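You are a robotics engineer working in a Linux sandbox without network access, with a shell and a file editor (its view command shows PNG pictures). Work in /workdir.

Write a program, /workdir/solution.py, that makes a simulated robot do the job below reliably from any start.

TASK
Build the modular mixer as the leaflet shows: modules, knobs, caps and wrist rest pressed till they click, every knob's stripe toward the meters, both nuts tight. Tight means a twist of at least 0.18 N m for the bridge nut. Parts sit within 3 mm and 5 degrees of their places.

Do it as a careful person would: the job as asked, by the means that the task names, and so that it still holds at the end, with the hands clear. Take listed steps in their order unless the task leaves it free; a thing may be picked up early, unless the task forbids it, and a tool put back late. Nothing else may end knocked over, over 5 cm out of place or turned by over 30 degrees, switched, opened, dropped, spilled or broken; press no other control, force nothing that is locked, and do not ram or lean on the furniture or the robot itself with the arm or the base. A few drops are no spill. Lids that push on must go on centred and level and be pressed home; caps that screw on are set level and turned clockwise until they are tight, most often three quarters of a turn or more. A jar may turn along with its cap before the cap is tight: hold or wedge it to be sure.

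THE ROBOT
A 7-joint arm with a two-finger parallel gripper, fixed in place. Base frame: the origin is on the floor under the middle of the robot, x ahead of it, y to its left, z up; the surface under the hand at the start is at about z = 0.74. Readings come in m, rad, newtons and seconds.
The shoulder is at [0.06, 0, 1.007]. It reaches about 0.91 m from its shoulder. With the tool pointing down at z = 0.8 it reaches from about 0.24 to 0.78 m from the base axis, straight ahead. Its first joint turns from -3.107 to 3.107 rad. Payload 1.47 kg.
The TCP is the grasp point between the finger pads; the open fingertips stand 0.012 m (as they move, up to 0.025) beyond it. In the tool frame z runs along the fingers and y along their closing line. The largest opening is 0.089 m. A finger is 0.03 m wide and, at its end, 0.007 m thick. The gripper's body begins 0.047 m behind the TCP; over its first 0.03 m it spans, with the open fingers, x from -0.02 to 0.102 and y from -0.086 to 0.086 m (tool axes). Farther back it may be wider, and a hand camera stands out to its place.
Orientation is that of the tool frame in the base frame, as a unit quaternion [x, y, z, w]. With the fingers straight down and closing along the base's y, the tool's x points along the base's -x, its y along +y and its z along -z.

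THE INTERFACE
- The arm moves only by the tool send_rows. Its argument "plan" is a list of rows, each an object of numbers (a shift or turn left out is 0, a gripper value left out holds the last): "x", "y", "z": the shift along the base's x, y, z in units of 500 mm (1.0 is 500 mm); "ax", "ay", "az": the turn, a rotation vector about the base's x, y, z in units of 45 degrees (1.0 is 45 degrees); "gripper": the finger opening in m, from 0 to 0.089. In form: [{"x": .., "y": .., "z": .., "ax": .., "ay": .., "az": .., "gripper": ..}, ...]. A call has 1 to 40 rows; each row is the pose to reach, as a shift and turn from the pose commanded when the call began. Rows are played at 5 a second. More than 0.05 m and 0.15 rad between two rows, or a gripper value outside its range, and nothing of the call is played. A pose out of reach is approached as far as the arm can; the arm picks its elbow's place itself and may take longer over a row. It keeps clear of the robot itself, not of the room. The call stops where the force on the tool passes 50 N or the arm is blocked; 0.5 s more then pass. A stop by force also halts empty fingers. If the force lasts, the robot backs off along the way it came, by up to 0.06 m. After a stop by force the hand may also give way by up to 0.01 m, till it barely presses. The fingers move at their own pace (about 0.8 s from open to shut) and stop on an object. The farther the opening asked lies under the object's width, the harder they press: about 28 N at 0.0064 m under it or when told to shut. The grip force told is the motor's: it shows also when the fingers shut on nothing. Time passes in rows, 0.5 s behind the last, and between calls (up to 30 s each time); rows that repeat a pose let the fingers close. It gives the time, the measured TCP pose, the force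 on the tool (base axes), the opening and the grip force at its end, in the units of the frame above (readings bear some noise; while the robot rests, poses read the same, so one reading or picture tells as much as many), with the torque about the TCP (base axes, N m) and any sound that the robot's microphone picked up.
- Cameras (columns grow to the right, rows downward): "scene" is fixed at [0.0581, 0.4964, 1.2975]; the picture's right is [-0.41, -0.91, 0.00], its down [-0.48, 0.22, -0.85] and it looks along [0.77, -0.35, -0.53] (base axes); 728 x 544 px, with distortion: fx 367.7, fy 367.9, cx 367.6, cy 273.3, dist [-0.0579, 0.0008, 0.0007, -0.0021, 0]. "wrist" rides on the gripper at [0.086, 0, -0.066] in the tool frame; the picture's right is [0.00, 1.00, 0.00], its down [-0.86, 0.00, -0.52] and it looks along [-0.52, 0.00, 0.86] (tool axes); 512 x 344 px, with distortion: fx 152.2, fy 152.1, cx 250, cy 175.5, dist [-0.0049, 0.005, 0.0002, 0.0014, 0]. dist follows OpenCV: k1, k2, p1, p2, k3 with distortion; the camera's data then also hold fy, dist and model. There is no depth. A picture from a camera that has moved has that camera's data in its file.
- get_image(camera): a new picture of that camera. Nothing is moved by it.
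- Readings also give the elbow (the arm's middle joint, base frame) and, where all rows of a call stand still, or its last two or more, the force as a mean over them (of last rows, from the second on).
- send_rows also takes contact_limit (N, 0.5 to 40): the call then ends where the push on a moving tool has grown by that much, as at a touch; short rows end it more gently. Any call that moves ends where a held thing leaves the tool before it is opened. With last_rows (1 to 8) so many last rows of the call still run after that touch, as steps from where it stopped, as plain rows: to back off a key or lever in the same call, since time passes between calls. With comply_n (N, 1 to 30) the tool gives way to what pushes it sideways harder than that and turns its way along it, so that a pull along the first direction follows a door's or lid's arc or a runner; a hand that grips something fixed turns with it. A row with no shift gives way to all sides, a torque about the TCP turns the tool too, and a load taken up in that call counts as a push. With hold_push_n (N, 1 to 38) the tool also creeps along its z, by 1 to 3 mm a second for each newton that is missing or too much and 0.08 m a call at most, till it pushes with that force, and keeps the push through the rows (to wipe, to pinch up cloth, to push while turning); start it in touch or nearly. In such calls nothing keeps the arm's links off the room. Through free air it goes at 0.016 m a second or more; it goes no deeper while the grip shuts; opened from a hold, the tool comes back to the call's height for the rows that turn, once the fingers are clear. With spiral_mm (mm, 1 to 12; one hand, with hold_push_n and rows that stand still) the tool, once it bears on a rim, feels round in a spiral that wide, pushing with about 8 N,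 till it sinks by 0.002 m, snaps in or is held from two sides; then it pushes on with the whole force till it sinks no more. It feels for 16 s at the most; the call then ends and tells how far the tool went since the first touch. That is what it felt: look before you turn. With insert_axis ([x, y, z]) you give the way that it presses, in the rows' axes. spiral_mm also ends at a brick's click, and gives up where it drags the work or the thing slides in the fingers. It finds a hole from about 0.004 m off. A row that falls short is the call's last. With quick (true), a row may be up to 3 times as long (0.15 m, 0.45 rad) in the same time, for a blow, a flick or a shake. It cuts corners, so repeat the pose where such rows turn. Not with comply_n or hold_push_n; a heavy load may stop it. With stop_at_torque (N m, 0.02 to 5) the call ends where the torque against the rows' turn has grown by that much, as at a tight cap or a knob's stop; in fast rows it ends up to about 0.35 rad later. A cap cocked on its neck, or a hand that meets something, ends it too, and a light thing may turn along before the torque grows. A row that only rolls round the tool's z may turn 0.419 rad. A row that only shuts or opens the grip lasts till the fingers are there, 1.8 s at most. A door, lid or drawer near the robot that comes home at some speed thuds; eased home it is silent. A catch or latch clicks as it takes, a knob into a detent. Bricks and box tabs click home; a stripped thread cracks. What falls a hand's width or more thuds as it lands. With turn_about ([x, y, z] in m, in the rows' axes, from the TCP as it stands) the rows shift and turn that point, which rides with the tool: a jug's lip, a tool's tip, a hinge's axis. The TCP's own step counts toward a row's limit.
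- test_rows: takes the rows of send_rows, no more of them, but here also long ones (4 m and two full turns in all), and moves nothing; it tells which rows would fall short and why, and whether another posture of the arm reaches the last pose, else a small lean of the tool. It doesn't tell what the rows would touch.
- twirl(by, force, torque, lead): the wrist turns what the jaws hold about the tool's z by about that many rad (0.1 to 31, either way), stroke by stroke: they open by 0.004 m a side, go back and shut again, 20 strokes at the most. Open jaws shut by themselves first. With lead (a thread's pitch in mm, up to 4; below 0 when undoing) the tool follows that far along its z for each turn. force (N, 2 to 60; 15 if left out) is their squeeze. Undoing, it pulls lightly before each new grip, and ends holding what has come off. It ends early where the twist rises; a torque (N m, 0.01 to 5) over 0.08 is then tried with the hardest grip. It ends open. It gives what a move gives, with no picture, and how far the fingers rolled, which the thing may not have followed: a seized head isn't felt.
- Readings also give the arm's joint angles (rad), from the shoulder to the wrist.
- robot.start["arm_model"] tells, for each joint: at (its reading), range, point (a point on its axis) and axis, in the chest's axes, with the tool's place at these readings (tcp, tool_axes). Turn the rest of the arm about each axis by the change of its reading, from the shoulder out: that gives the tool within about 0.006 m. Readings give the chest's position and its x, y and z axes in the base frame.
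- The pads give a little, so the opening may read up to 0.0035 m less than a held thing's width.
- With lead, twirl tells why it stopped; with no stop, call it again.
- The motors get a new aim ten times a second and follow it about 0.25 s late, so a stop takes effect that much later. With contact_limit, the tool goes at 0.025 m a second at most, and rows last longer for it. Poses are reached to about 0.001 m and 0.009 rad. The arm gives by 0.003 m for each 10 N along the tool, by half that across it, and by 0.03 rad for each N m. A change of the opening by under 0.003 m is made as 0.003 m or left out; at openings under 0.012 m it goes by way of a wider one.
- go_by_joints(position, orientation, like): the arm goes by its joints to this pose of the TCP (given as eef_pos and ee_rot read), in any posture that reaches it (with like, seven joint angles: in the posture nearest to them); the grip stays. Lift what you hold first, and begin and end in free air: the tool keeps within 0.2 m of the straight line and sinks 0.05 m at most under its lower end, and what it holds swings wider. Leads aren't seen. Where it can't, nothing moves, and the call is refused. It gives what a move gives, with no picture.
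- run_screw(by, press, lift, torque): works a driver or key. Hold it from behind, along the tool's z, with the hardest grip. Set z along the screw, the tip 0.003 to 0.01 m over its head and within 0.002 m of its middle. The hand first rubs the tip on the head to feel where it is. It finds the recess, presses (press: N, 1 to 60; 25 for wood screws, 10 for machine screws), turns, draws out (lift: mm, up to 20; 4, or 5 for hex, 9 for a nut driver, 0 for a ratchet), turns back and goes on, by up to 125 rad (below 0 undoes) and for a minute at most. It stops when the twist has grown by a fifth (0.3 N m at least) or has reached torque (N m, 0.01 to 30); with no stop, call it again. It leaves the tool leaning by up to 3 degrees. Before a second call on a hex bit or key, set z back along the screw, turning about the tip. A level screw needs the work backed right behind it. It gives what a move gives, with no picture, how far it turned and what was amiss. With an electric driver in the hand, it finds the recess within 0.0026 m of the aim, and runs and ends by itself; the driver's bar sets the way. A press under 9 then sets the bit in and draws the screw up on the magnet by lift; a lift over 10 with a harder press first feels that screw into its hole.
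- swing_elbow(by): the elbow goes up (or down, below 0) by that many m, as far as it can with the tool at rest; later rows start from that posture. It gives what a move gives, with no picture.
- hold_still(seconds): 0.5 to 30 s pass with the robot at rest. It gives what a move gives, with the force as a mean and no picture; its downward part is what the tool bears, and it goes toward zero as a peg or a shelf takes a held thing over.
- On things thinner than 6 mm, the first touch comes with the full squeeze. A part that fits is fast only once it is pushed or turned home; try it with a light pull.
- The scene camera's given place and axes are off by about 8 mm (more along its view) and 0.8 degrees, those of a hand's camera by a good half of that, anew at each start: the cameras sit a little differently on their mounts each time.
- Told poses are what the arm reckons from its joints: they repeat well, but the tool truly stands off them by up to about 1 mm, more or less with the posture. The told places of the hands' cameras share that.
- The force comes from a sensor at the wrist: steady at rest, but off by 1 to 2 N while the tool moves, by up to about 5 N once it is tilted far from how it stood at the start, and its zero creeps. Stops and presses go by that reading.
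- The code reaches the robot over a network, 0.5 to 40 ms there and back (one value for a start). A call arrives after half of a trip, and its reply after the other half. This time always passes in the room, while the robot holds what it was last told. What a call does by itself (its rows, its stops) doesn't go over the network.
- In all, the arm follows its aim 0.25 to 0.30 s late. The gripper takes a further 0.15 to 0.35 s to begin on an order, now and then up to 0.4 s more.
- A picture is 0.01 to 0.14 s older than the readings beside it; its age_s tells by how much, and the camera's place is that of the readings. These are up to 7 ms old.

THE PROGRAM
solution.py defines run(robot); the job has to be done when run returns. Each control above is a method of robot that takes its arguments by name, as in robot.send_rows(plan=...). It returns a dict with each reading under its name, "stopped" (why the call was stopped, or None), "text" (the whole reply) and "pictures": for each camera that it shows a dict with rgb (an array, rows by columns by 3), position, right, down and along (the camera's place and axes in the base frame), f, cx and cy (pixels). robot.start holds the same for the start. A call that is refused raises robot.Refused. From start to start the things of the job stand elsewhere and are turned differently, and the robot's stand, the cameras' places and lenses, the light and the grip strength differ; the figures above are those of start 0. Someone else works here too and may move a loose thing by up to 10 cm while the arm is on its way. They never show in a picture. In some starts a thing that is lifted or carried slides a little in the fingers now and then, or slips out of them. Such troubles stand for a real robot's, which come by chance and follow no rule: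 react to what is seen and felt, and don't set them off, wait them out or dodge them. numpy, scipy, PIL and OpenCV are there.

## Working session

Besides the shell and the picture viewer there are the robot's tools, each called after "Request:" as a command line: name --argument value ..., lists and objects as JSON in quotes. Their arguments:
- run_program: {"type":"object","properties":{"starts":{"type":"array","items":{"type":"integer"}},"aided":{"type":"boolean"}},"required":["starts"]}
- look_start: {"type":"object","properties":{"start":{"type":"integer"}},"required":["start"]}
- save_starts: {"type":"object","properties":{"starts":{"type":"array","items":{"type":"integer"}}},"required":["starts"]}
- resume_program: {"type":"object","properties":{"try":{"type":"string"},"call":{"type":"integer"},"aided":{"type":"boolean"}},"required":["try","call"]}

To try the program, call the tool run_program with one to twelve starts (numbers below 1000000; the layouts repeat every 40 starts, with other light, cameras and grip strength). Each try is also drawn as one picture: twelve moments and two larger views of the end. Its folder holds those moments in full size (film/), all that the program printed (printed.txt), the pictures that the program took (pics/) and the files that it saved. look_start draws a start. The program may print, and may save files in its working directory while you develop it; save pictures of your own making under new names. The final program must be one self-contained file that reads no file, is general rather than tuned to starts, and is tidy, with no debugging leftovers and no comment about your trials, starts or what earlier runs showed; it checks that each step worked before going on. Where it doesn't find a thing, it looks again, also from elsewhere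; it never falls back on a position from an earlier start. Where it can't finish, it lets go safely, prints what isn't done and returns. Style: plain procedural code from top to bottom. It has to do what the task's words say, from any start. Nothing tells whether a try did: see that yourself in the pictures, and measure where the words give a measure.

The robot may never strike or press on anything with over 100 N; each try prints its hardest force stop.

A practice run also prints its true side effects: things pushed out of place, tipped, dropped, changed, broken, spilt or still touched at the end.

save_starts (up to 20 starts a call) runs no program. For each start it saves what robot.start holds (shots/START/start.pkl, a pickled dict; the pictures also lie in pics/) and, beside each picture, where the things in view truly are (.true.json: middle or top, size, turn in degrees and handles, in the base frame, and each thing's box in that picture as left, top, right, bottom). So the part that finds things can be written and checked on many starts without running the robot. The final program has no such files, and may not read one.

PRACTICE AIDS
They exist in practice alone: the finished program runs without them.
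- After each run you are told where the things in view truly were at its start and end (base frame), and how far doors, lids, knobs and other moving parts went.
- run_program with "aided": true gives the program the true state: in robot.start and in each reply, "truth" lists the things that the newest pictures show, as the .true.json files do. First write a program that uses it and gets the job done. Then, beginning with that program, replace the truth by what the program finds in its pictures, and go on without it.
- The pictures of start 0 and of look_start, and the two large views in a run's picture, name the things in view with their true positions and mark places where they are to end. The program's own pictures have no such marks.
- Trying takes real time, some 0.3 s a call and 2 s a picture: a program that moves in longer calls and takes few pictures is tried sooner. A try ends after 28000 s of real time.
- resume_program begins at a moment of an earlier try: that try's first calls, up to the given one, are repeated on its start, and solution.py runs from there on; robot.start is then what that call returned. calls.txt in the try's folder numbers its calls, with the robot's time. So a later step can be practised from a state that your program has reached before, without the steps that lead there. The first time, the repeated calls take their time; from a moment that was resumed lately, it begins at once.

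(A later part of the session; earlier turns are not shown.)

View /workdir/v/t.png

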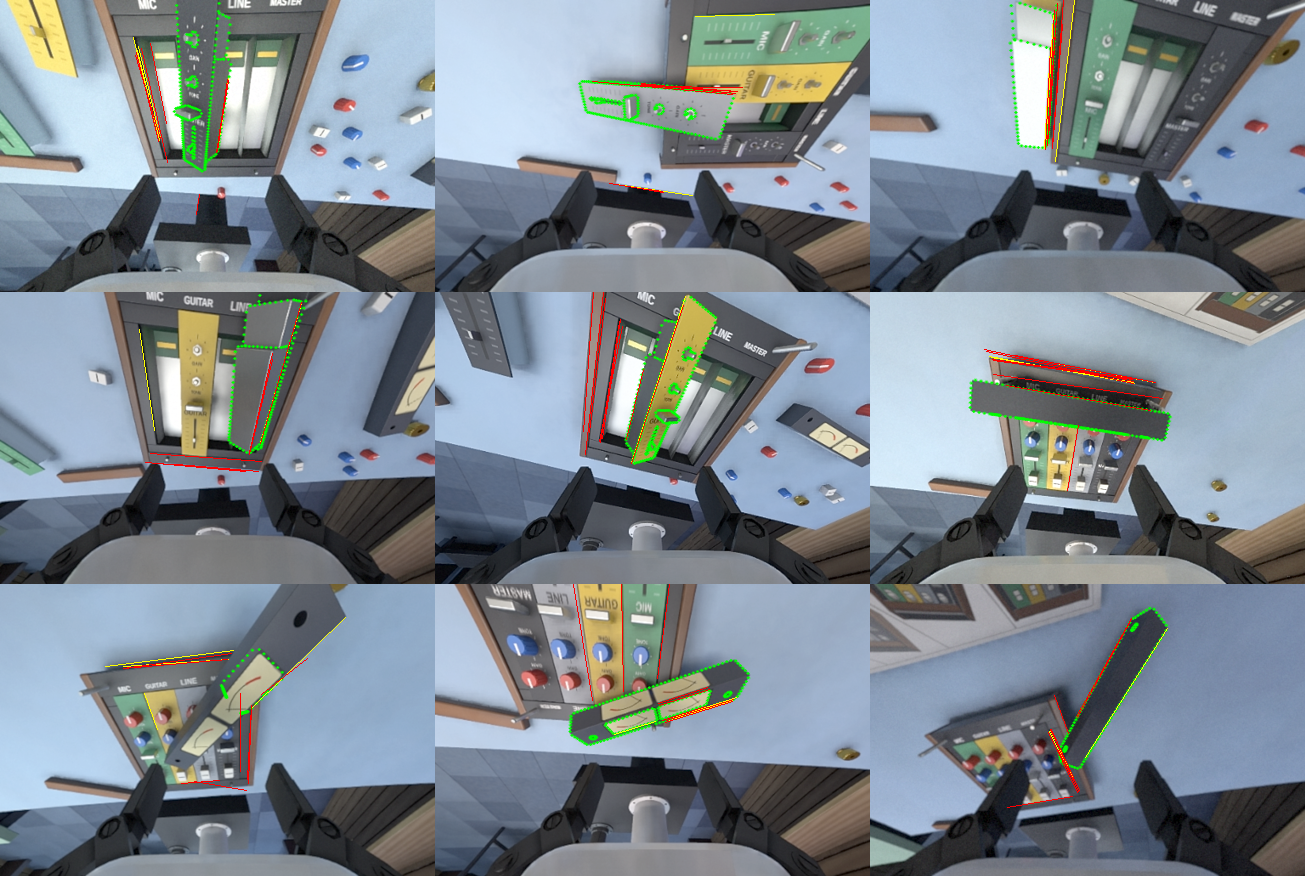

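```bash
cd /workdir; ls dev | head -100; wc -l dev/core_*.py dev/new_fallen.py; cat dev/build.sh
```

```text
build.sh
c1.py
c2.py
c3.py
c4.py
core_all.py
core_arm.py
core_cal.py
core_find.py
core_fit.py
core_job.py
core_models.py
core_parts.py
core_plan.py
crop.py
cropat.py
d6.npy
data.py
devtools.py
e1.py
e2.py
e3.py
e4.py
e_common.py
exp_move.py
f1.py
f10.py
f11.py
f12.py
f2.py
f3.py
f4.py
f5.py
f6.py
f7.py
f8.py
f9.py
frames.pkl
g1.pkl
g1.py
g2.py
g3.py
h1.py
k1.py
k2.pkl
k2.py
k3.pkl
k3.py
k4.py
k5.py
k6.py
k7.py
k8.py
lg.sh
lib0.py
load.py
long0.pkl
long35.pkl
m1.py
m2.py
m3.py
m4.py
m5.py
m6.py
m7.py
mk.sh
mont.py
mount6.npy
mounts.pkl
n1.py
new_fallen.py
p1.py
p2.py
q1.py
q2.py
rel.py
s1.py
slips.py
sm.sh
sn.py
sub.py
t1.py
t2.py
t3.py
vis.py
wrap.py
x_drop.py
  1835 dev/core_all.py
   126 dev/core_arm.py
    17 dev/core_cal.py
   152 dev/core_find.py
   238 dev/core_fit.py
   482 dev/core_job.py
   303 dev/core_models.py
   306 dev/core_parts.py
   211 dev/core_plan.py
    91 dev/new_fallen.py
  3761 total
#!/bin/sh
# build.sh final | dev [resume checkpoint] [extra file]
cd /workdir/dev
cat core_models.py core_fit.py core_cal.py core_find.py core_parts.py core_arm.py core_plan.py core_job.py > core_all.py
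if [ "$1" = final ]; then cp core_all.py ../solution.py; exit; fi
{ cat core_all.py; echo; if [ -n "$2" ] && [ "$2" != - ]; then echo "RESUME = '/workdir/runs/$2'"; else echo "RESUME = None"; fi
  if [ -n "$3" ]; then python3 -c "print('DEV_EXTRA = [%r]' % open('$3').read())"; else echo "DEV_EXTRA = []"; fi; cat wrap.py; } > ../solution.py
python3 -m py_compile ../solution.py; rm -rf ../__pycache__
```

```bash
cd /workdir; cat dev/core_models.py dev/core_fit.py
```

```text
from itertools import islice, product

import cv2
import numpy as np
from scipy import ndimage
from scipy.spatial.transform import Rotation

TABLE = 0.74
MM = 0.001
UP = np.array([0.0, 0.0, 1.0])
BAYS = {"mic": -66, "guitar": -22, "line": 22, "master": 66}

PLATES = {"mic": (0.1, 0.38, -0.37), "guitar": (1.35, 0.35, -0.15), "line": (0.17, -0.02, -0.2), "master": (0.22, -0.03, -0.87)}
DECK = 0.0447
PATIENCE = 14

state = {}
things = []


# ---------------------------------------------------------------- poses

def pose(position=(0, 0, 0), turn=(0, 0, 0)):
    """A 4 x 4 pose from a position and a rotation vector or matrix."""
    out = np.eye(4)
    turn = np.asarray(turn, float)
    out[:3, :3] = turn if turn.ndim == 2 else cv2.Rodrigues(turn)[0]
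    out[:3, 3] = position
    return out


def inverse(a):
    return pose(-a[:3, :3].T @ a[:3, 3], a[:3, :3].T)


def apply(a, points):
    return points @ a[:3, :3].T + a[:3, 3]


def shifted(a, by):
    return pose(a[:3, 3] + by, a[:3, :3])


def turn_between(a, b):
    return Rotation.from_matrix(b[:3, :3] @ a[:3, :3].T).as_rotvec()


def heading(v):
    return np.arctan2(v[1], v[0])


def wrap(angle):
    return (angle + np.pi) % (2 * np.pi) - np.pi


def flat(x, y, yaw, z=TABLE):
    return pose((x, y, z), (0, 0, yaw))


def local(x, y, z):
    return pose(np.array([x, y, z]) * MM)


# ---------------------------------------------------------------- the parts, in mm

def line(a, b, gap, n1=(0, 0, 0), n2=(0, 0, 0), rounding=0.0):
    """Edge samples: point, direction, the normals of the two faces that meet there, and the edge's radius."""
    a, b = np.array(a, float), np.array(b, float)
    length = np.linalg.norm(b - a)
    n = max(1, int(round(length / gap)))
    return [np.r_[(a + (b - a) * (i + 0.5) / n) * MM, (b - a) / length, n1, n2, rounding * MM] for i in range(n)]


def outline(x0, x1, y0, y1, z, gap):
    c = [(x0, y0, z), (x1, y0, z), (x1, y1, z), (x0, y1, z)]
    return sum((line(c[i - 1], c[i], gap) for i in range(4)), [])


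def box_edges(box, gap, rounding=0.0):
    out, eye = [], np.eye(3)
    inner = np.array(box) + rounding * np.array([1, -1, 1, -1, 1, -1])
    for i, j, k in ((0, 1, 2), (1, 2, 0), (2, 0, 1)):
        for sj, sk in ((0, 0), (0, 1), (1, 0), (1, 1)):
            a = eye[j] * inner[2 * j + sj] + eye[k] * inner[2 * k + sk]
            if box[2 * i + 1] - box[2 * i] > 4:
                out += line(a + eye[i] * (inner[2 * i] + 1), a + eye[i] * (inner[2 * i + 1] - 1),
                            gap, eye[j] * (2 * sj - 1), eye[k] * (2 * sk - 1), rounding)
    return out


def circle(count):
    return [np.array([np.cos(a), np.sin(a), 0]) for a in np.arange(count) * 2 * np.pi / count]


def ring(x, y, z, radius, count, face=0):
    return [np.r_[(np.array([x, y, z]) + radius * r) * MM, np.cross(UP, r), face * UP, abs(face) * r, 0]
            for r in circle(count)]


def mark(points, beside, normal):
    """Samples of a mark: a point on it, a step across it to either side, its face's normal."""
    return [np.r_[np.array(p) * MM, np.array(beside) * MM, normal] for p in points]


def hole(x, y, z, face, beside):
    return sum((mark([(x, y, z)], beside * r, face * UP) for r in circle(12)[:6]), [])


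def skin(boxes, gap):
    """Points all over the faces of some boxes."""
    points = []
    for box in np.array(boxes).reshape(-1, 3, 2):
        grid = np.stack(np.meshgrid(*[np.linspace(a, b, int((b - a) / gap) + 2) for a, b in box], indexing="ij"), -1)
        points.append(grid[np.pad(np.zeros(np.array(grid.shape[:3]) - 2, bool), 1, constant_values=True)])
    return np.vstack(points)


def model(boxes, edges, cones=(), hides=None, marks=(), pinches=()):
    """boxes: the solid; cones: (x, y, z0, r0, z1, r1) whose flanks show as edges;
    pinches: (centre, closing axis, width, how far the fingertips may pass the centre, from most to least; drawback)."""
    boxes = np.array(boxes, float) * MM
    low, high = boxes[:, 0::2].min(0), boxes[:, 1::2].max(0)
    corners = np.array([[b[i], b[2 + j], b[4 + k]] for b in boxes for i in (0, 1) for j in (0, 1) for k in (0, 1)])
    return {"boxes": boxes, "hides": boxes if hides is None else np.array(hides, float) * MM, "corners": corners,
            "skin": skin(boxes, 0.006), "edges": np.array(edges), "cones": np.array(cones, float).reshape(-1, 6) * MM,
            "marks": np.array(marks).reshape(-1, 9), "middle": (low + high) / 2, "half": (high - low) / 2,
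            "pinches": [(np.array(c) * MM, np.array(a, float), w * MM, np.array(d) * MM, k)
                        for c, a, w, d, k in pinches]}


def frame_model():
    walls = [(-116.5, -89.5, -123, 123, 0, 41), (89.5, 116.5, -123, 123, 0, 41),
             (-116.5, -105, -123, 123, 0, 45), (105, 116.5, -123, 123, 0, 45),
             (-105, 105, -122, -83, 0, 41), (-105, 105, 79, 122, 0, 41),
             (-105, 105, -122, -97.5, 0, 45), (-105, 105, 93.5, 122, 0, 45), (-105, 105, -122, 122, 0, 6)]
    walls += [(x - 1, x + 1, -83, 79, 0, 37) for x in (-44, 0, 44)]
    edges = []
    for s in (-1, 1):
        walls += [(s * 88 - 3, s * 88 + 3, 103, 109, 45, 85), (s * 70 - 2.5, s * 70 + 2.5, -109.5, -104.5, 45, 53)]
        edges += line((s * 116.5, -117, 44.1), (s * 116.5, 117, 44.1), 7, UP, (s, 0, 0))
        edges += line((s * 116.5, -117, 0.7), (s * 116.5, 117, 0.7), 10, -UP, (s, 0, 0))
        edges += line((-102, s * 121.6, 0), (102, s * 121.6, 0), 10, -UP, (0, s, 0))
        edges += line((s * 105, -120, 45), (s * 105, -99, 45), 4) + line((s * 105, 95, 45), (s * 105, 120, 45), 4)
        edges += line((-102, s * 121.6, 45), (102, s * 121.6, 45), 6, UP, (0, s, 0))
        edges += line((s * 89.5, -78, 41), (s * 89.5, 75, 41), 7)
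        edges += line((-85, s * 81 - 2, 41), (85, s * 81 - 2, 41), 7)
    for x in BAYS.values():
        edges += outline(x - 12, x + 12, 60.5, 65.7, 19, 6)
    return model(walls, edges, [(s * 88, 106.7, 50, 2.7, 82, 2.7) for s in (-1, 1)])


def module_model():
    plate, tab = (-21.4, 21.4, -94.6, 94.6, 34.2, 37), (-11.8, 11.8, -6, 0, 37, 56.5)
    stem = (-1.5, 1.5, -62, -54, 37, 47)
    cans = [(-19.9, 19.9, -79.3, 50, 0.2, 34), (-19.9, 19.9, 50, 79.3, 12.6, 34)]
    edges = box_edges(plate, 4) + box_edges(tab, 3) + box_edges(stem, 3) + box_edges(cans[0], 6) + box_edges(cans[1], 5)
    edges += outline(-1.8, 1.8, -80, -25, 37, 6) + ring(0, 62, 38, 5.3, 10) + ring(0, 28, 38, 5.3, 10)
    return model([plate, tab, stem, *cans] + [(-2.5, 2.5, y - 2.5, y + 2.5, 37, 49) for y in (28, 62)], edges,
                 [(0, y, 40, 2.5, 48, 2.5) for y in (28, 62)],
                 pinches=[((0, -3, 55), (0, 1, 0), 8, (15, 12, 9, 7, 5, 3), 0), ((0, -3, 50), (1, 0, 0), 24, (10, 7, 4), 0.4),
                          ((0, -30, 18.6), (0, 0, 1), 37, (4, 0, -4), 1)]
                 + [((0, y, 18.6), (0, 0, 1), 37, (4, 0, -4, -9), 1.5) for y in (-30, -62, 12, 40)]
                 + [((0, y, 30), (1, 0, 0), 43, (6, 3), 1.5) for y in (-60, -30, 45, 70)])


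def bar_pinches(width, height, depths):
    return [((x, 0, height / 2), axis, size, depths, abs(x) / 40)
            for x in (0, -35, 35, -70, 70) for axis, size in (((0, 1, 0), width), ((0, 0, 1), height))]


def bridge_model():
    body = (-103.7, 103.7, -17.8, 17.8, 0, 30)
    edges, dials = box_edges(body, 5), []
    for s in (-1, 1):
        edges += outline(s * 32.3 - 30.2, s * 32.3 + 30.2, -15.3, 10.8, 30, 5) + ring(s * 87.5, 3.5, 30, 3.7, 10)
        edges += ring(s * 87.5, 3.5, 0, 3.7, 10)
        dials += mark([(0, y, 30) for y in (-11, -5, 1, 7)], (s * 9, 0, 0), UP)
        dials += mark([(0, -17.8, z) for z in (7, 12, 18, 23)], (s * 9, 0, 0), (0, -1, 0))
    return model([body], edges, marks=dials, pinches=bar_pinches(36, 30, (3, 0, -3, -6)))


def rest_model():
    body = (-103, 103, -15, 15, 0, 16.5)
    return model([body], box_edges(body, 3.5, 3.5), hides=[(-102, 102, -14, 14, 1, 15.5)],
                 marks=hole(-70, 0, 0, -1, 6) + hole(70, 0, 0, -1, 6),
                 pinches=bar_pinches(30, 16.5, (4.5, 2, -1, -4)))


def round_boxes(radius, z0, z1):
    return [(-a * radius, a * radius, -b * radius, b * radius, z0, z1) for a, b in ((1, 0.35), (0.76, 0.76), (0.35, 1))]


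def knob_model():
    return model(round_boxes(9.3, 0, 18), ring(0, 0, 17.8, 8.1, 24) + ring(0, 0, 0, 9.5, 20, -1),
                 [(0, 0, 1, 9.5, 16, 8.7)], round_boxes(7.8, 0, 18), hole(0, 0, 0, -1, 6.5),
                 [((0, 0, 9), r, *((18, (5, 2, 0, -2, -4), 0) if i % 2 else (18.7, (5, 2, 0, -2, -4), 0.45)))
                  for i, r in enumerate(circle(16)[:8])] + [((0, 0, 9), UP, 18, (5, 2, -1), 0.5)])


def cap_model():
    body = (-8, 8, -12, 12, 0, 16)
    return model([body], box_edges(body, 2, 1.5) + outline(-6, 6, -1, 1, 16, 2), hides=[(-7.5, 7.5, -11.5, 11.5, 0, 16)],
                 marks=mark([(x, 0, 16) for x in (-5, -3, -1, 1, 3, 5)], (0, 4, 0), UP)
                 + mark([(0, y, 0) for y in (-2.5, -1.5, -0.5, 0.5, 1.5, 2.5)], (4.5, 0, 0), -UP),
                 pinches=[((0, 0, 8), axis, width, (4, 2, 0, -2, -4), 0) for axis, width in zip(np.eye(3), (16, 24, 16))])


def nut_model():
    edges = ring(0, 0, 16, 12.2, 28) + ring(0, 0, 16, 3, 12) + ring(0, 0, 5, 12.4, 28, -1) + ring(0, 0, 0, 3, 12)
    edges += ring(0, 0, 0, 8.5, 18, -1)
    return model(round_boxes(12.8, 5, 16) + round_boxes(8.5, 0, 5), edges, [(0, 0, 6, 12.5, 15, 12.5)],
                 round_boxes(11.5, 5, 16) + round_boxes(7.5, 0, 5), hole(0, 0, 16, 1, 8),
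                 [((0, 0, 10.5), r, 26, (5, 2, 0, -2), 0) for r in circle(16)[:8]] + [((0, 0, 8), UP, 16, (6, 3, 0), 0.5)])


MODELS = {"frame": frame_model(), "module": module_model(), "bridge": bridge_model(), "rest": rest_model(),
          "knob": knob_model(), "cap": cap_model(), "nut": nut_model()}
SIDES = [(0, 0, -1), (0, 0, 1), (0, 1, 0), (0, -1, 0), (1, 0, 0), (-1, 0, 0)]
RESTS_ON = {"module": [SIDES[0], (0.999, 0, -0.044), (-0.999, 0, -0.044)], "bridge": SIDES[:4], "rest": SIDES[:4],
            "knob": SIDES[:3], "cap": SIDES[:3] + SIDES[4:5], "nut": SIDES[:3] + [(0, 0.758, -0.652)]}
SMALL = ("knob", "cap", "nut")
SEATS = ([("module", name, local(x, -2, 7.7)) for name, x in BAYS.items()]
         + [("knob", colour, local(x, y, 46.2)) for colour, y in (("red", 60), ("blue", 26)) for x in BAYS.values()]
         + [("cap", "white", local(x, -60, 45)) for x in BAYS.values()]
         + [("bridge", None, local(0, 103, 45)), ("rest", None, local(0, -107, 45))]
         + [("nut", "gold", local(x, 106.5, 75)) for x in (-87.5, 87.5)])

# For each kind: the height over its seat at which it is clear of it, the height under which it has found its way in,
# the pushes to try with it in the fingers, and those to try with the fingertips on top of it, till it clicks.
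FITTING = {"module": (0.04, 0.026, (16, 25, 33), (30, 38)), "knob": (0.015, 0.005, (14, 20, 26), (22, 30)),
           "cap": (0.014, 0.005, (12, 18, 24), (20, 28)), "bridge": (0.044, 0.028, (), (10,)),
           "rest": (0.012, 0.0035, (), (26, 33, 38)), "nut": (0.014, 0.0085, (), (4,))}


def known():
    return [t for t in things if t["pose"] is not None]


def missing(kind=None):
    return [t for t in things if t["pose"] is None and t["tries"] < PATIENCE and kind in (None, t["kind"])]


def loose():
    return [t for t in known() if t["kind"] != "frame" and "seat" not in t and "grip" not in t]


def held():
    return next((t for t in things if "grip" in t), None)


def base():
    """The frame with the long parts that are mounted on it."""
    return things[:1] + [t for t in things if "seat" in t and t["kind"] not in SMALL]


def put(thing, place):
    """Note a thing's pose; what is mounted on the frame goes with it."""
    thing["pose"] = place
    for part in things if thing["kind"] == "frame" else ():
        if "seat" in part:
            part["pose"] = None if place is None else place @ part["seat"]


def middle(thing):
    return apply(thing["pose"], MODELS[thing["kind"]]["middle"])


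def resting(kind, down, x, y, yaw, floor=TABLE):
    """The pose of a part with that side down and its middle over x, y; yaw is the heading of its longest level axis."""
    shape = MODELS[kind]
    up = -np.array(down) / np.linalg.norm(down)
    long = np.eye(3)[np.argmax(shape["half"] * (np.abs(up) < 0.5))]
    across = np.cross(up, long) / np.linalg.norm(np.cross(up, long))
    place = flat(0, 0, yaw) @ pose(turn=np.array([np.cross(across, up), across, up]))
    centre = apply(place, shape["middle"])
    return shifted(place, (x - centre[0], y - centre[1], floor - apply(place, shape["corners"])[:, 2].min()))


def upright(thing):
    return thing["pose"][2, 2] > 0.8


def propped(thing):
    """Whether a part lies on or against something else, not flat on the table."""
    kind, place = thing["kind"], thing["pose"]
    level = max(-place[2, :3] @ np.array(down) for down in RESTS_ON[kind] + SIDES) > 0.9995
    return not level or apply(place, MODELS[kind]["corners"])[:, 2].min() > TABLE + 0.002


def fingertip(width):
    """How far the fingertips stand beyond the TCP at this opening."""
    return float(np.interp(width, [0, 0.02, 0.04, 0.06, 0.075, 0.089], [24.5, 25, 24.1, 20.9, 17.2, 12.3])) * MM


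def hand_boxes(width):
    """The fingers and the gripper's body as boxes in the tool frame."""
    tip, w = fingertip(width), width / 2
    boxes = [(-0.04, 0.04, -0.056, 0.056, -0.16, -0.047)]
    for a, b, z0, z1 in ((0, 0.007, -0.018, 0), (0, 0.012, -0.043, -0.018), (0, 0.022, -0.055, -0.043),
                         (0, 0.047, -0.09, -0.055)):
        boxes += [(-0.015, 0.015, w + a, w + b, tip + z0, tip + z1), (-0.015, 0.015, -w - b, -w - a, tip + z0, tip + z1)]
    return np.array(boxes)


# ---------------------------------------------------------------- pictures

CAMERA_MOUNT = pose((0.0865, 0, -0.066), np.array([[0, -0.8558, -0.5173], [1, 0, 0], [0, -0.5173, 0.8558]]))


def make_shot(picture, width=None):
    """A picture with its camera; a hand camera's picture comes with the finger opening."""
    u, _, v = np.linalg.svd(np.column_stack([picture["right"], picture["down"], picture["along"]]))
    told = pose(picture["position"], u @ v)
    shot = {"rgb": np.float32(picture["rgb"]), "told": told, "width": width, "dist": np.array(picture["dist"], float),
            "k": np.array([[picture["f"], 0, picture["cx"]], [0, picture["fy"], picture["cy"]], [0, 0, 1]], float)}
    if width is not None:
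        shot["tool"] = told @ inverse(CAMERA_MOUNT)
    return shot


def camera(shot):
    return shot["told"] @ state["mount"] if "tool" in shot else shot["told"]


def project(shot, points):
    """Pixels of points in the base frame; points out of the camera's sight land far off the picture."""
    p = apply(inverse(camera(shot)), points)
    z = np.maximum(p[..., 2], 1e-3)
    x, y = p[..., 0] / z, p[..., 1] / z
    r = np.minimum(x * x + y * y, 5.0 if "tool" in shot else 2.5)
    k1, k2, p1, p2, k3 = shot["dist"]
    s = 1 + r * (k1 + r * (k2 + r * k3))
    u = np.stack([x * s + 2 * p1 * x * y + p2 * (r + 2 * x * x), y * s + 2 * p2 * x * y + p1 * (r + 2 * y * y)], -1)
    return np.where(p[..., 2:] > 0.01, u * shot["k"][[0, 1], [0, 1]] + shot["k"][:2, 2], -1e4)


def in_picture(shot, pixels, margin=3):
    size = np.array(shot["rgb"].shape[1::-1])
    return np.all((pixels > margin) & (pixels < size - 1 - margin), -1)


def sample(image, pixels):
    if not len(pixels):
        return np.zeros(pixels.shape[:-1] + image.shape[2:])
    grid = np.float32(np.clip(pixels, -1e4, 1e4)).reshape(len(pixels), -1, 2)
    out = cv2.remap(image, grid[..., 0], grid[..., 1], cv2.INTER_CUBIC, borderMode=cv2.BORDER_REPLICATE)
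    return out.reshape(pixels.shape[:-1] + image.shape[2:])


def crossing(boxes, start, way, grow):
    """Where the lines start + t * way enter and leave each box."""
    way = np.where(np.abs(way) < 1e-9, 1e-9, way)
    t0 = (boxes[:, None, 0::2] - grow - start) / way
    t1 = (boxes[:, None, 1::2] + grow - start) / way
    return np.minimum(t0, t1).max(2), np.maximum(t0, t1).min(2)


def behind(boxes, place, eye, points, grow):
    """Which points the boxes hide from the eye."""
    back = inverse(place)
    start = apply(back, eye)
    way = apply(back, points) - start
    hidden = np.ones(len(points), bool)
    for some in (np.column_stack([boxes[:, 0::2].min(0), boxes[:, 1::2].max(0)]).reshape(1, 6), boxes):
        enter, leave = crossing(some, start, way[hidden], grow)
        hidden[hidden] = np.any((enter < leave) & (enter < 1) & (leave > 0), 0)
    return hidden


def place_in(thing, shot):
    """Where a thing stood when the picture was taken."""
    return shot["tool"] @ thing["grip"] if "grip" in thing and "tool" in shot else thing["pose"]


def visible(shot, points, own=None, without=None):
    """Which points the picture shows, as far as the hand and the known parts go."""
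    eye = camera(shot)[:3, 3]
    seen = in_picture(shot, project(shot, points))
    if "tool" in shot:
        seen &= ~behind(hand_boxes(shot["width"]), shot["tool"], eye, points, 0.0 if own and "grip" in own else 0.0015)
    if not seen.any():
        return seen
    centre = points.mean(0)
    spread, sight = np.linalg.norm(points - centre, axis=1).max(), (centre - eye) / np.linalg.norm(centre - eye)
    for thing in [t for t in known() if t is not own and t is not without] + ([own] if own else []):
        shape, place = MODELS[thing["kind"]], place_in(thing, shot)
        way = apply(place, shape["middle"]) - eye
        if way @ way - (way @ sight) ** 2 < (spread + np.linalg.norm(shape["half"])) ** 2:
            seen[seen] = ~behind(shape["hides"], place, eye, points[seen], -0.0007)
    return seen


# ---------------------------------------------------------------- fitting a part to its edges

def edge_points(thing, shot):
    """The model's edge samples that this picture shows: points and directions in the base frame."""
    shape, place = MODELS[thing["kind"]], place_in(thing, shot)
    eye = apply(inverse(place), camera(shot)[:3, 3])
    e = shape["edges"]
    sight = eye - e[:, :3]
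    rim = np.cross(e[:, 3:6], sight)
    rim *= (np.sign(np.sum(rim * (e[:, 6:9] + e[:, 9:12]), 1)) * e[:, 12] / (np.linalg.norm(rim, axis=1) + 1e-9))[:, None]
    e = np.hstack([e[:, :3] + rim, e[:, 3:6]])[np.sum(sight * e[:, 6:9], 1) * np.sum(sight * e[:, 9:12], 1) <= 0]
    for x, y, z0, r0, z1, r1 in shape["cones"]:
        away = np.hypot(eye[0] - x, eye[1] - y)
        lean = (r0 + (r1 - r0) * (eye[2] - z0) / (z1 - z0)) / max(away, 1e-6)
        if abs(lean) < 0.6:
            for a in heading(eye - (x, y, 0)) + np.arccos(lean) * np.array([-1, 1]):
                p, q = np.array([[x + r * np.cos(a), y + r * np.sin(a), z] for z, r in ((z0, r0), (z1, r1))])
                e = np.vstack([e, np.array(line(p / MM, q / MM, 3))[:, :6]])
    points, ways = apply(place, e[:, :3]), e[:, 3:] @ place[:3, :3].T
    seen = visible(shot, points, thing)
    return points[seen], ways[seen]


def edge_profiles(thing, shot, pixels_out):
    """For each visible sample: edge strength across it, and its pixel shift for a shift of the point."""
    parts = [thing] + [t for t in things if thing["kind"] == "frame" and "seat" in t]
    points, ways = map(np.vstack, zip(*[edge_points(t, shot) for t in parts]))
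    at = project(shot, points)
    slope = np.stack([project(shot, points + 1e-4 * axis) - at for axis in np.eye(3)], -1) / 1e-4
    along = np.einsum("nij,nj->ni", slope, ways)
    length = np.linalg.norm(along, axis=1)
    keep = length > 0.2 * np.linalg.norm(slope, axis=(1, 2))
    points, at, slope, along = points[keep], at[keep], slope[keep], along[keep] / length[keep, None]
    if not len(points):
        return points, np.zeros((0, 3)), np.zeros((0, 8 * pixels_out + 1))
    across = along[:, ::-1] * (-1, 1)
    offsets = np.arange(-4 * pixels_out - 3, 4 * pixels_out + 4) / 4
    spread = (-0.7, 0, 0.7) if MODELS[thing["kind"]]["half"].max() < 0.02 else (-2, -1, 0, 1, 2)
    values = np.mean([sample(shot["rgb"], (at + s * along)[:, None] + offsets[:, None] * across[:, None])
                      for s in spread], 0)
    level = ndimage.uniform_filter1d(values.mean(2), 33, axis=1, mode="nearest")[:, 3:-3] + 25
    strength = np.linalg.norm(values[:, 6:] - values[:, :-6], axis=2) / level
    return points, np.einsum("ni,nij->nj", across, slope), strength


def edge_shifts(strength, radius):
    """Offset in pixels of the best edge near each sample, and how much it counts."""
    middle = strength.shape[1] // 2
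    offsets = (np.arange(strength.shape[1]) - middle) / 4
    peak = np.zeros(strength.shape, bool)
    peak[:, 1:-1] = (strength[:, 1:-1] >= strength[:, :-2]) & (strength[:, 1:-1] > strength[:, 2:])
    worth = strength ** 2 / (strength ** 2 + 0.15 ** 2)
    merit = peak * np.sqrt(strength) * worth * np.exp(-0.5 * (offsets / radius) ** 2)
    best = np.clip(merit.argmax(1), 1, len(offsets) - 2)
    rows = np.arange(len(best))
    a, b, c = strength[rows, best - 1], strength[rows, best], strength[rows, best + 1]
    fine = np.clip(0.5 * (a - c) / np.minimum(a - 2 * b + c, -1e-9), -0.5, 0.5)
    return offsets[best] + fine / 4, worth[rows, best] * peak[rows, best]


def pose_slopes(points, gain, centre, axes):
    return np.hstack([gain @ axes, np.cross(points - centre, gain) @ axes])


def pivot(thing, shot):
    """The point and the axes that a thing's corrections refer to: the base's, or the tool's if it is held."""
    place = place_in(thing, shot)
    if "grip" in thing:
        return apply(shot["tool"], np.array([0, 0, 0.018])), shot["tool"][:3, :3]
    return apply(place, MODELS[thing["kind"]]["middle"]), np.eye(3)


def correct(thing, shot, step):
    centre, axes = pivot(thing, shot)
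    change = pose(centre + axes @ step[:3], axes @ step[3:]) @ pose(-centre)
    moved = change @ place_in(thing, shot)
    if "grip" in thing:
        thing["grip"] = inverse(shot["tool"]) @ moved
    put(thing, moved)


def search(thing, shots, spans):
    """Move a thing to where its edges match best; spans maps an axis (0 to 5) to how far to look."""
    size = MODELS[thing["kind"]]["half"].max()
    slopes, tables, out = [], [], 1
    for shot in shots:
        distance = np.linalg.norm(camera(shot)[:3, 3] - place_in(thing, shot)[:3, 3])
        reach = sum((v if i < 3 else v * size) ** 2 for i, v in spans.items()) ** 0.5
        out = max(out, int(min(40, 1.5 * reach * shot["k"][0, 0] / distance + 3)))
    for shot in shots:
        points, gain, strength = edge_profiles(thing, shot, out)
        slopes.append(pose_slopes(points, gain, *pivot(thing, shot))[:, list(spans)])
        tables.append(strength / (strength + 0.25))
    slopes, table = np.vstack(slopes), np.vstack(tables)
    if len(table) < 8:
        return
    pick = np.linspace(0, len(table) - 1, min(len(table), 400)).astype(int)
    slopes, table = slopes[pick], ndimage.uniform_filter1d(table[pick], 3, axis=1)
    counts = [int(np.clip(v * np.percentile(np.abs(s), 85) / 0.9, 1, 14)) for v, s in zip(spans.values(), slopes.T)]
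    grid = np.stack(np.meshgrid(*[np.linspace(-v, v, 2 * n + 1) for v, n in zip(spans.values(), counts)]), -1)
    grid = grid.reshape(-1, len(spans))
    scores = np.concatenate([
        table[np.arange(len(table)), np.clip(np.rint(4 * (part @ slopes.T + out)).astype(int), 0, 8 * out)].mean(1)
        for part in np.array_split(grid, len(grid) // 2000 + 1)])
    step = np.zeros(6)
    step[list(spans)] = grid[np.argmax(scores * (1 - 0.03 * np.sum((grid / list(spans.values())) ** 2, 1)))]
    correct(thing, shots[0], step)


def refine(thing, shots, freedom, mount=False):
    """Least squares on a thing's edges, for the camera's mount too if asked; returns the share of edges that match."""
    widths = np.maximum(np.r_[freedom, [0.004 * mount] * 3, [0.008 * mount] * 3], 1e-7)
    total = np.zeros(12)
    for radius in (1.5, 1.0, 0.7, 0.6):
        normal, pull, found, count = np.diag(widths ** -2.0), -total / widths ** 2, 0.0, 0
        for shot in shots:
            points, gain, strength = edge_profiles(thing, shot, 3)
            offsets, worth = edge_shifts(strength, radius)
            slopes = np.hstack([pose_slopes(points, gain, *pivot(thing, shot)),
                                -pose_slopes(points, gain, camera(shot)[:3, 3], camera(shot)[:3, :3])])
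            weight = worth / (1 + (offsets / radius) ** 2) ** 2 / 0.5 ** 2
            normal += slopes.T @ (slopes * weight[:, None])
            pull += slopes.T @ (weight * offsets)
            found += np.sum(worth * np.exp(-0.5 * (offsets / 0.7) ** 2))
            count += len(points)
        step = np.linalg.solve(normal, pull)
        total += step
        correct(thing, shots[0], step[:6])
        if mount:
            state["mount"] = state["mount"] @ pose(step[6:9], step[9:])
    return found / max(count, 0.25 * len(MODELS[thing["kind"]]["edges"]))


ON_TABLE = (0.005, 0.005, 0, 0, 0, 0.1)


def fit_lying(thing, shots, span, turn):
    """Fit a thing that rests on a level surface."""
    search(thing, shots, {0: span, 1: span, 5: turn} if turn else {0: span, 1: span})
    return refine(thing, shots, ON_TABLE)


def fit_propped(thing, shots):
    """Fit the height and the tilt of a thing as well."""
    size = MODELS[thing["kind"]]["half"].max()
    for span in (0.011, 0.005):
        search(thing, shots, {2: span, 3: span / (size + 0.015), 4: span / (size + 0.015)})
        search(thing, shots, {0: 0.4 * span, 1: 0.4 * span, 5: 0.3 * span / size})
    return refine(thing, shots, (0.003, 0.003, 0.003, 0.08, 0.08, 0.08))
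```

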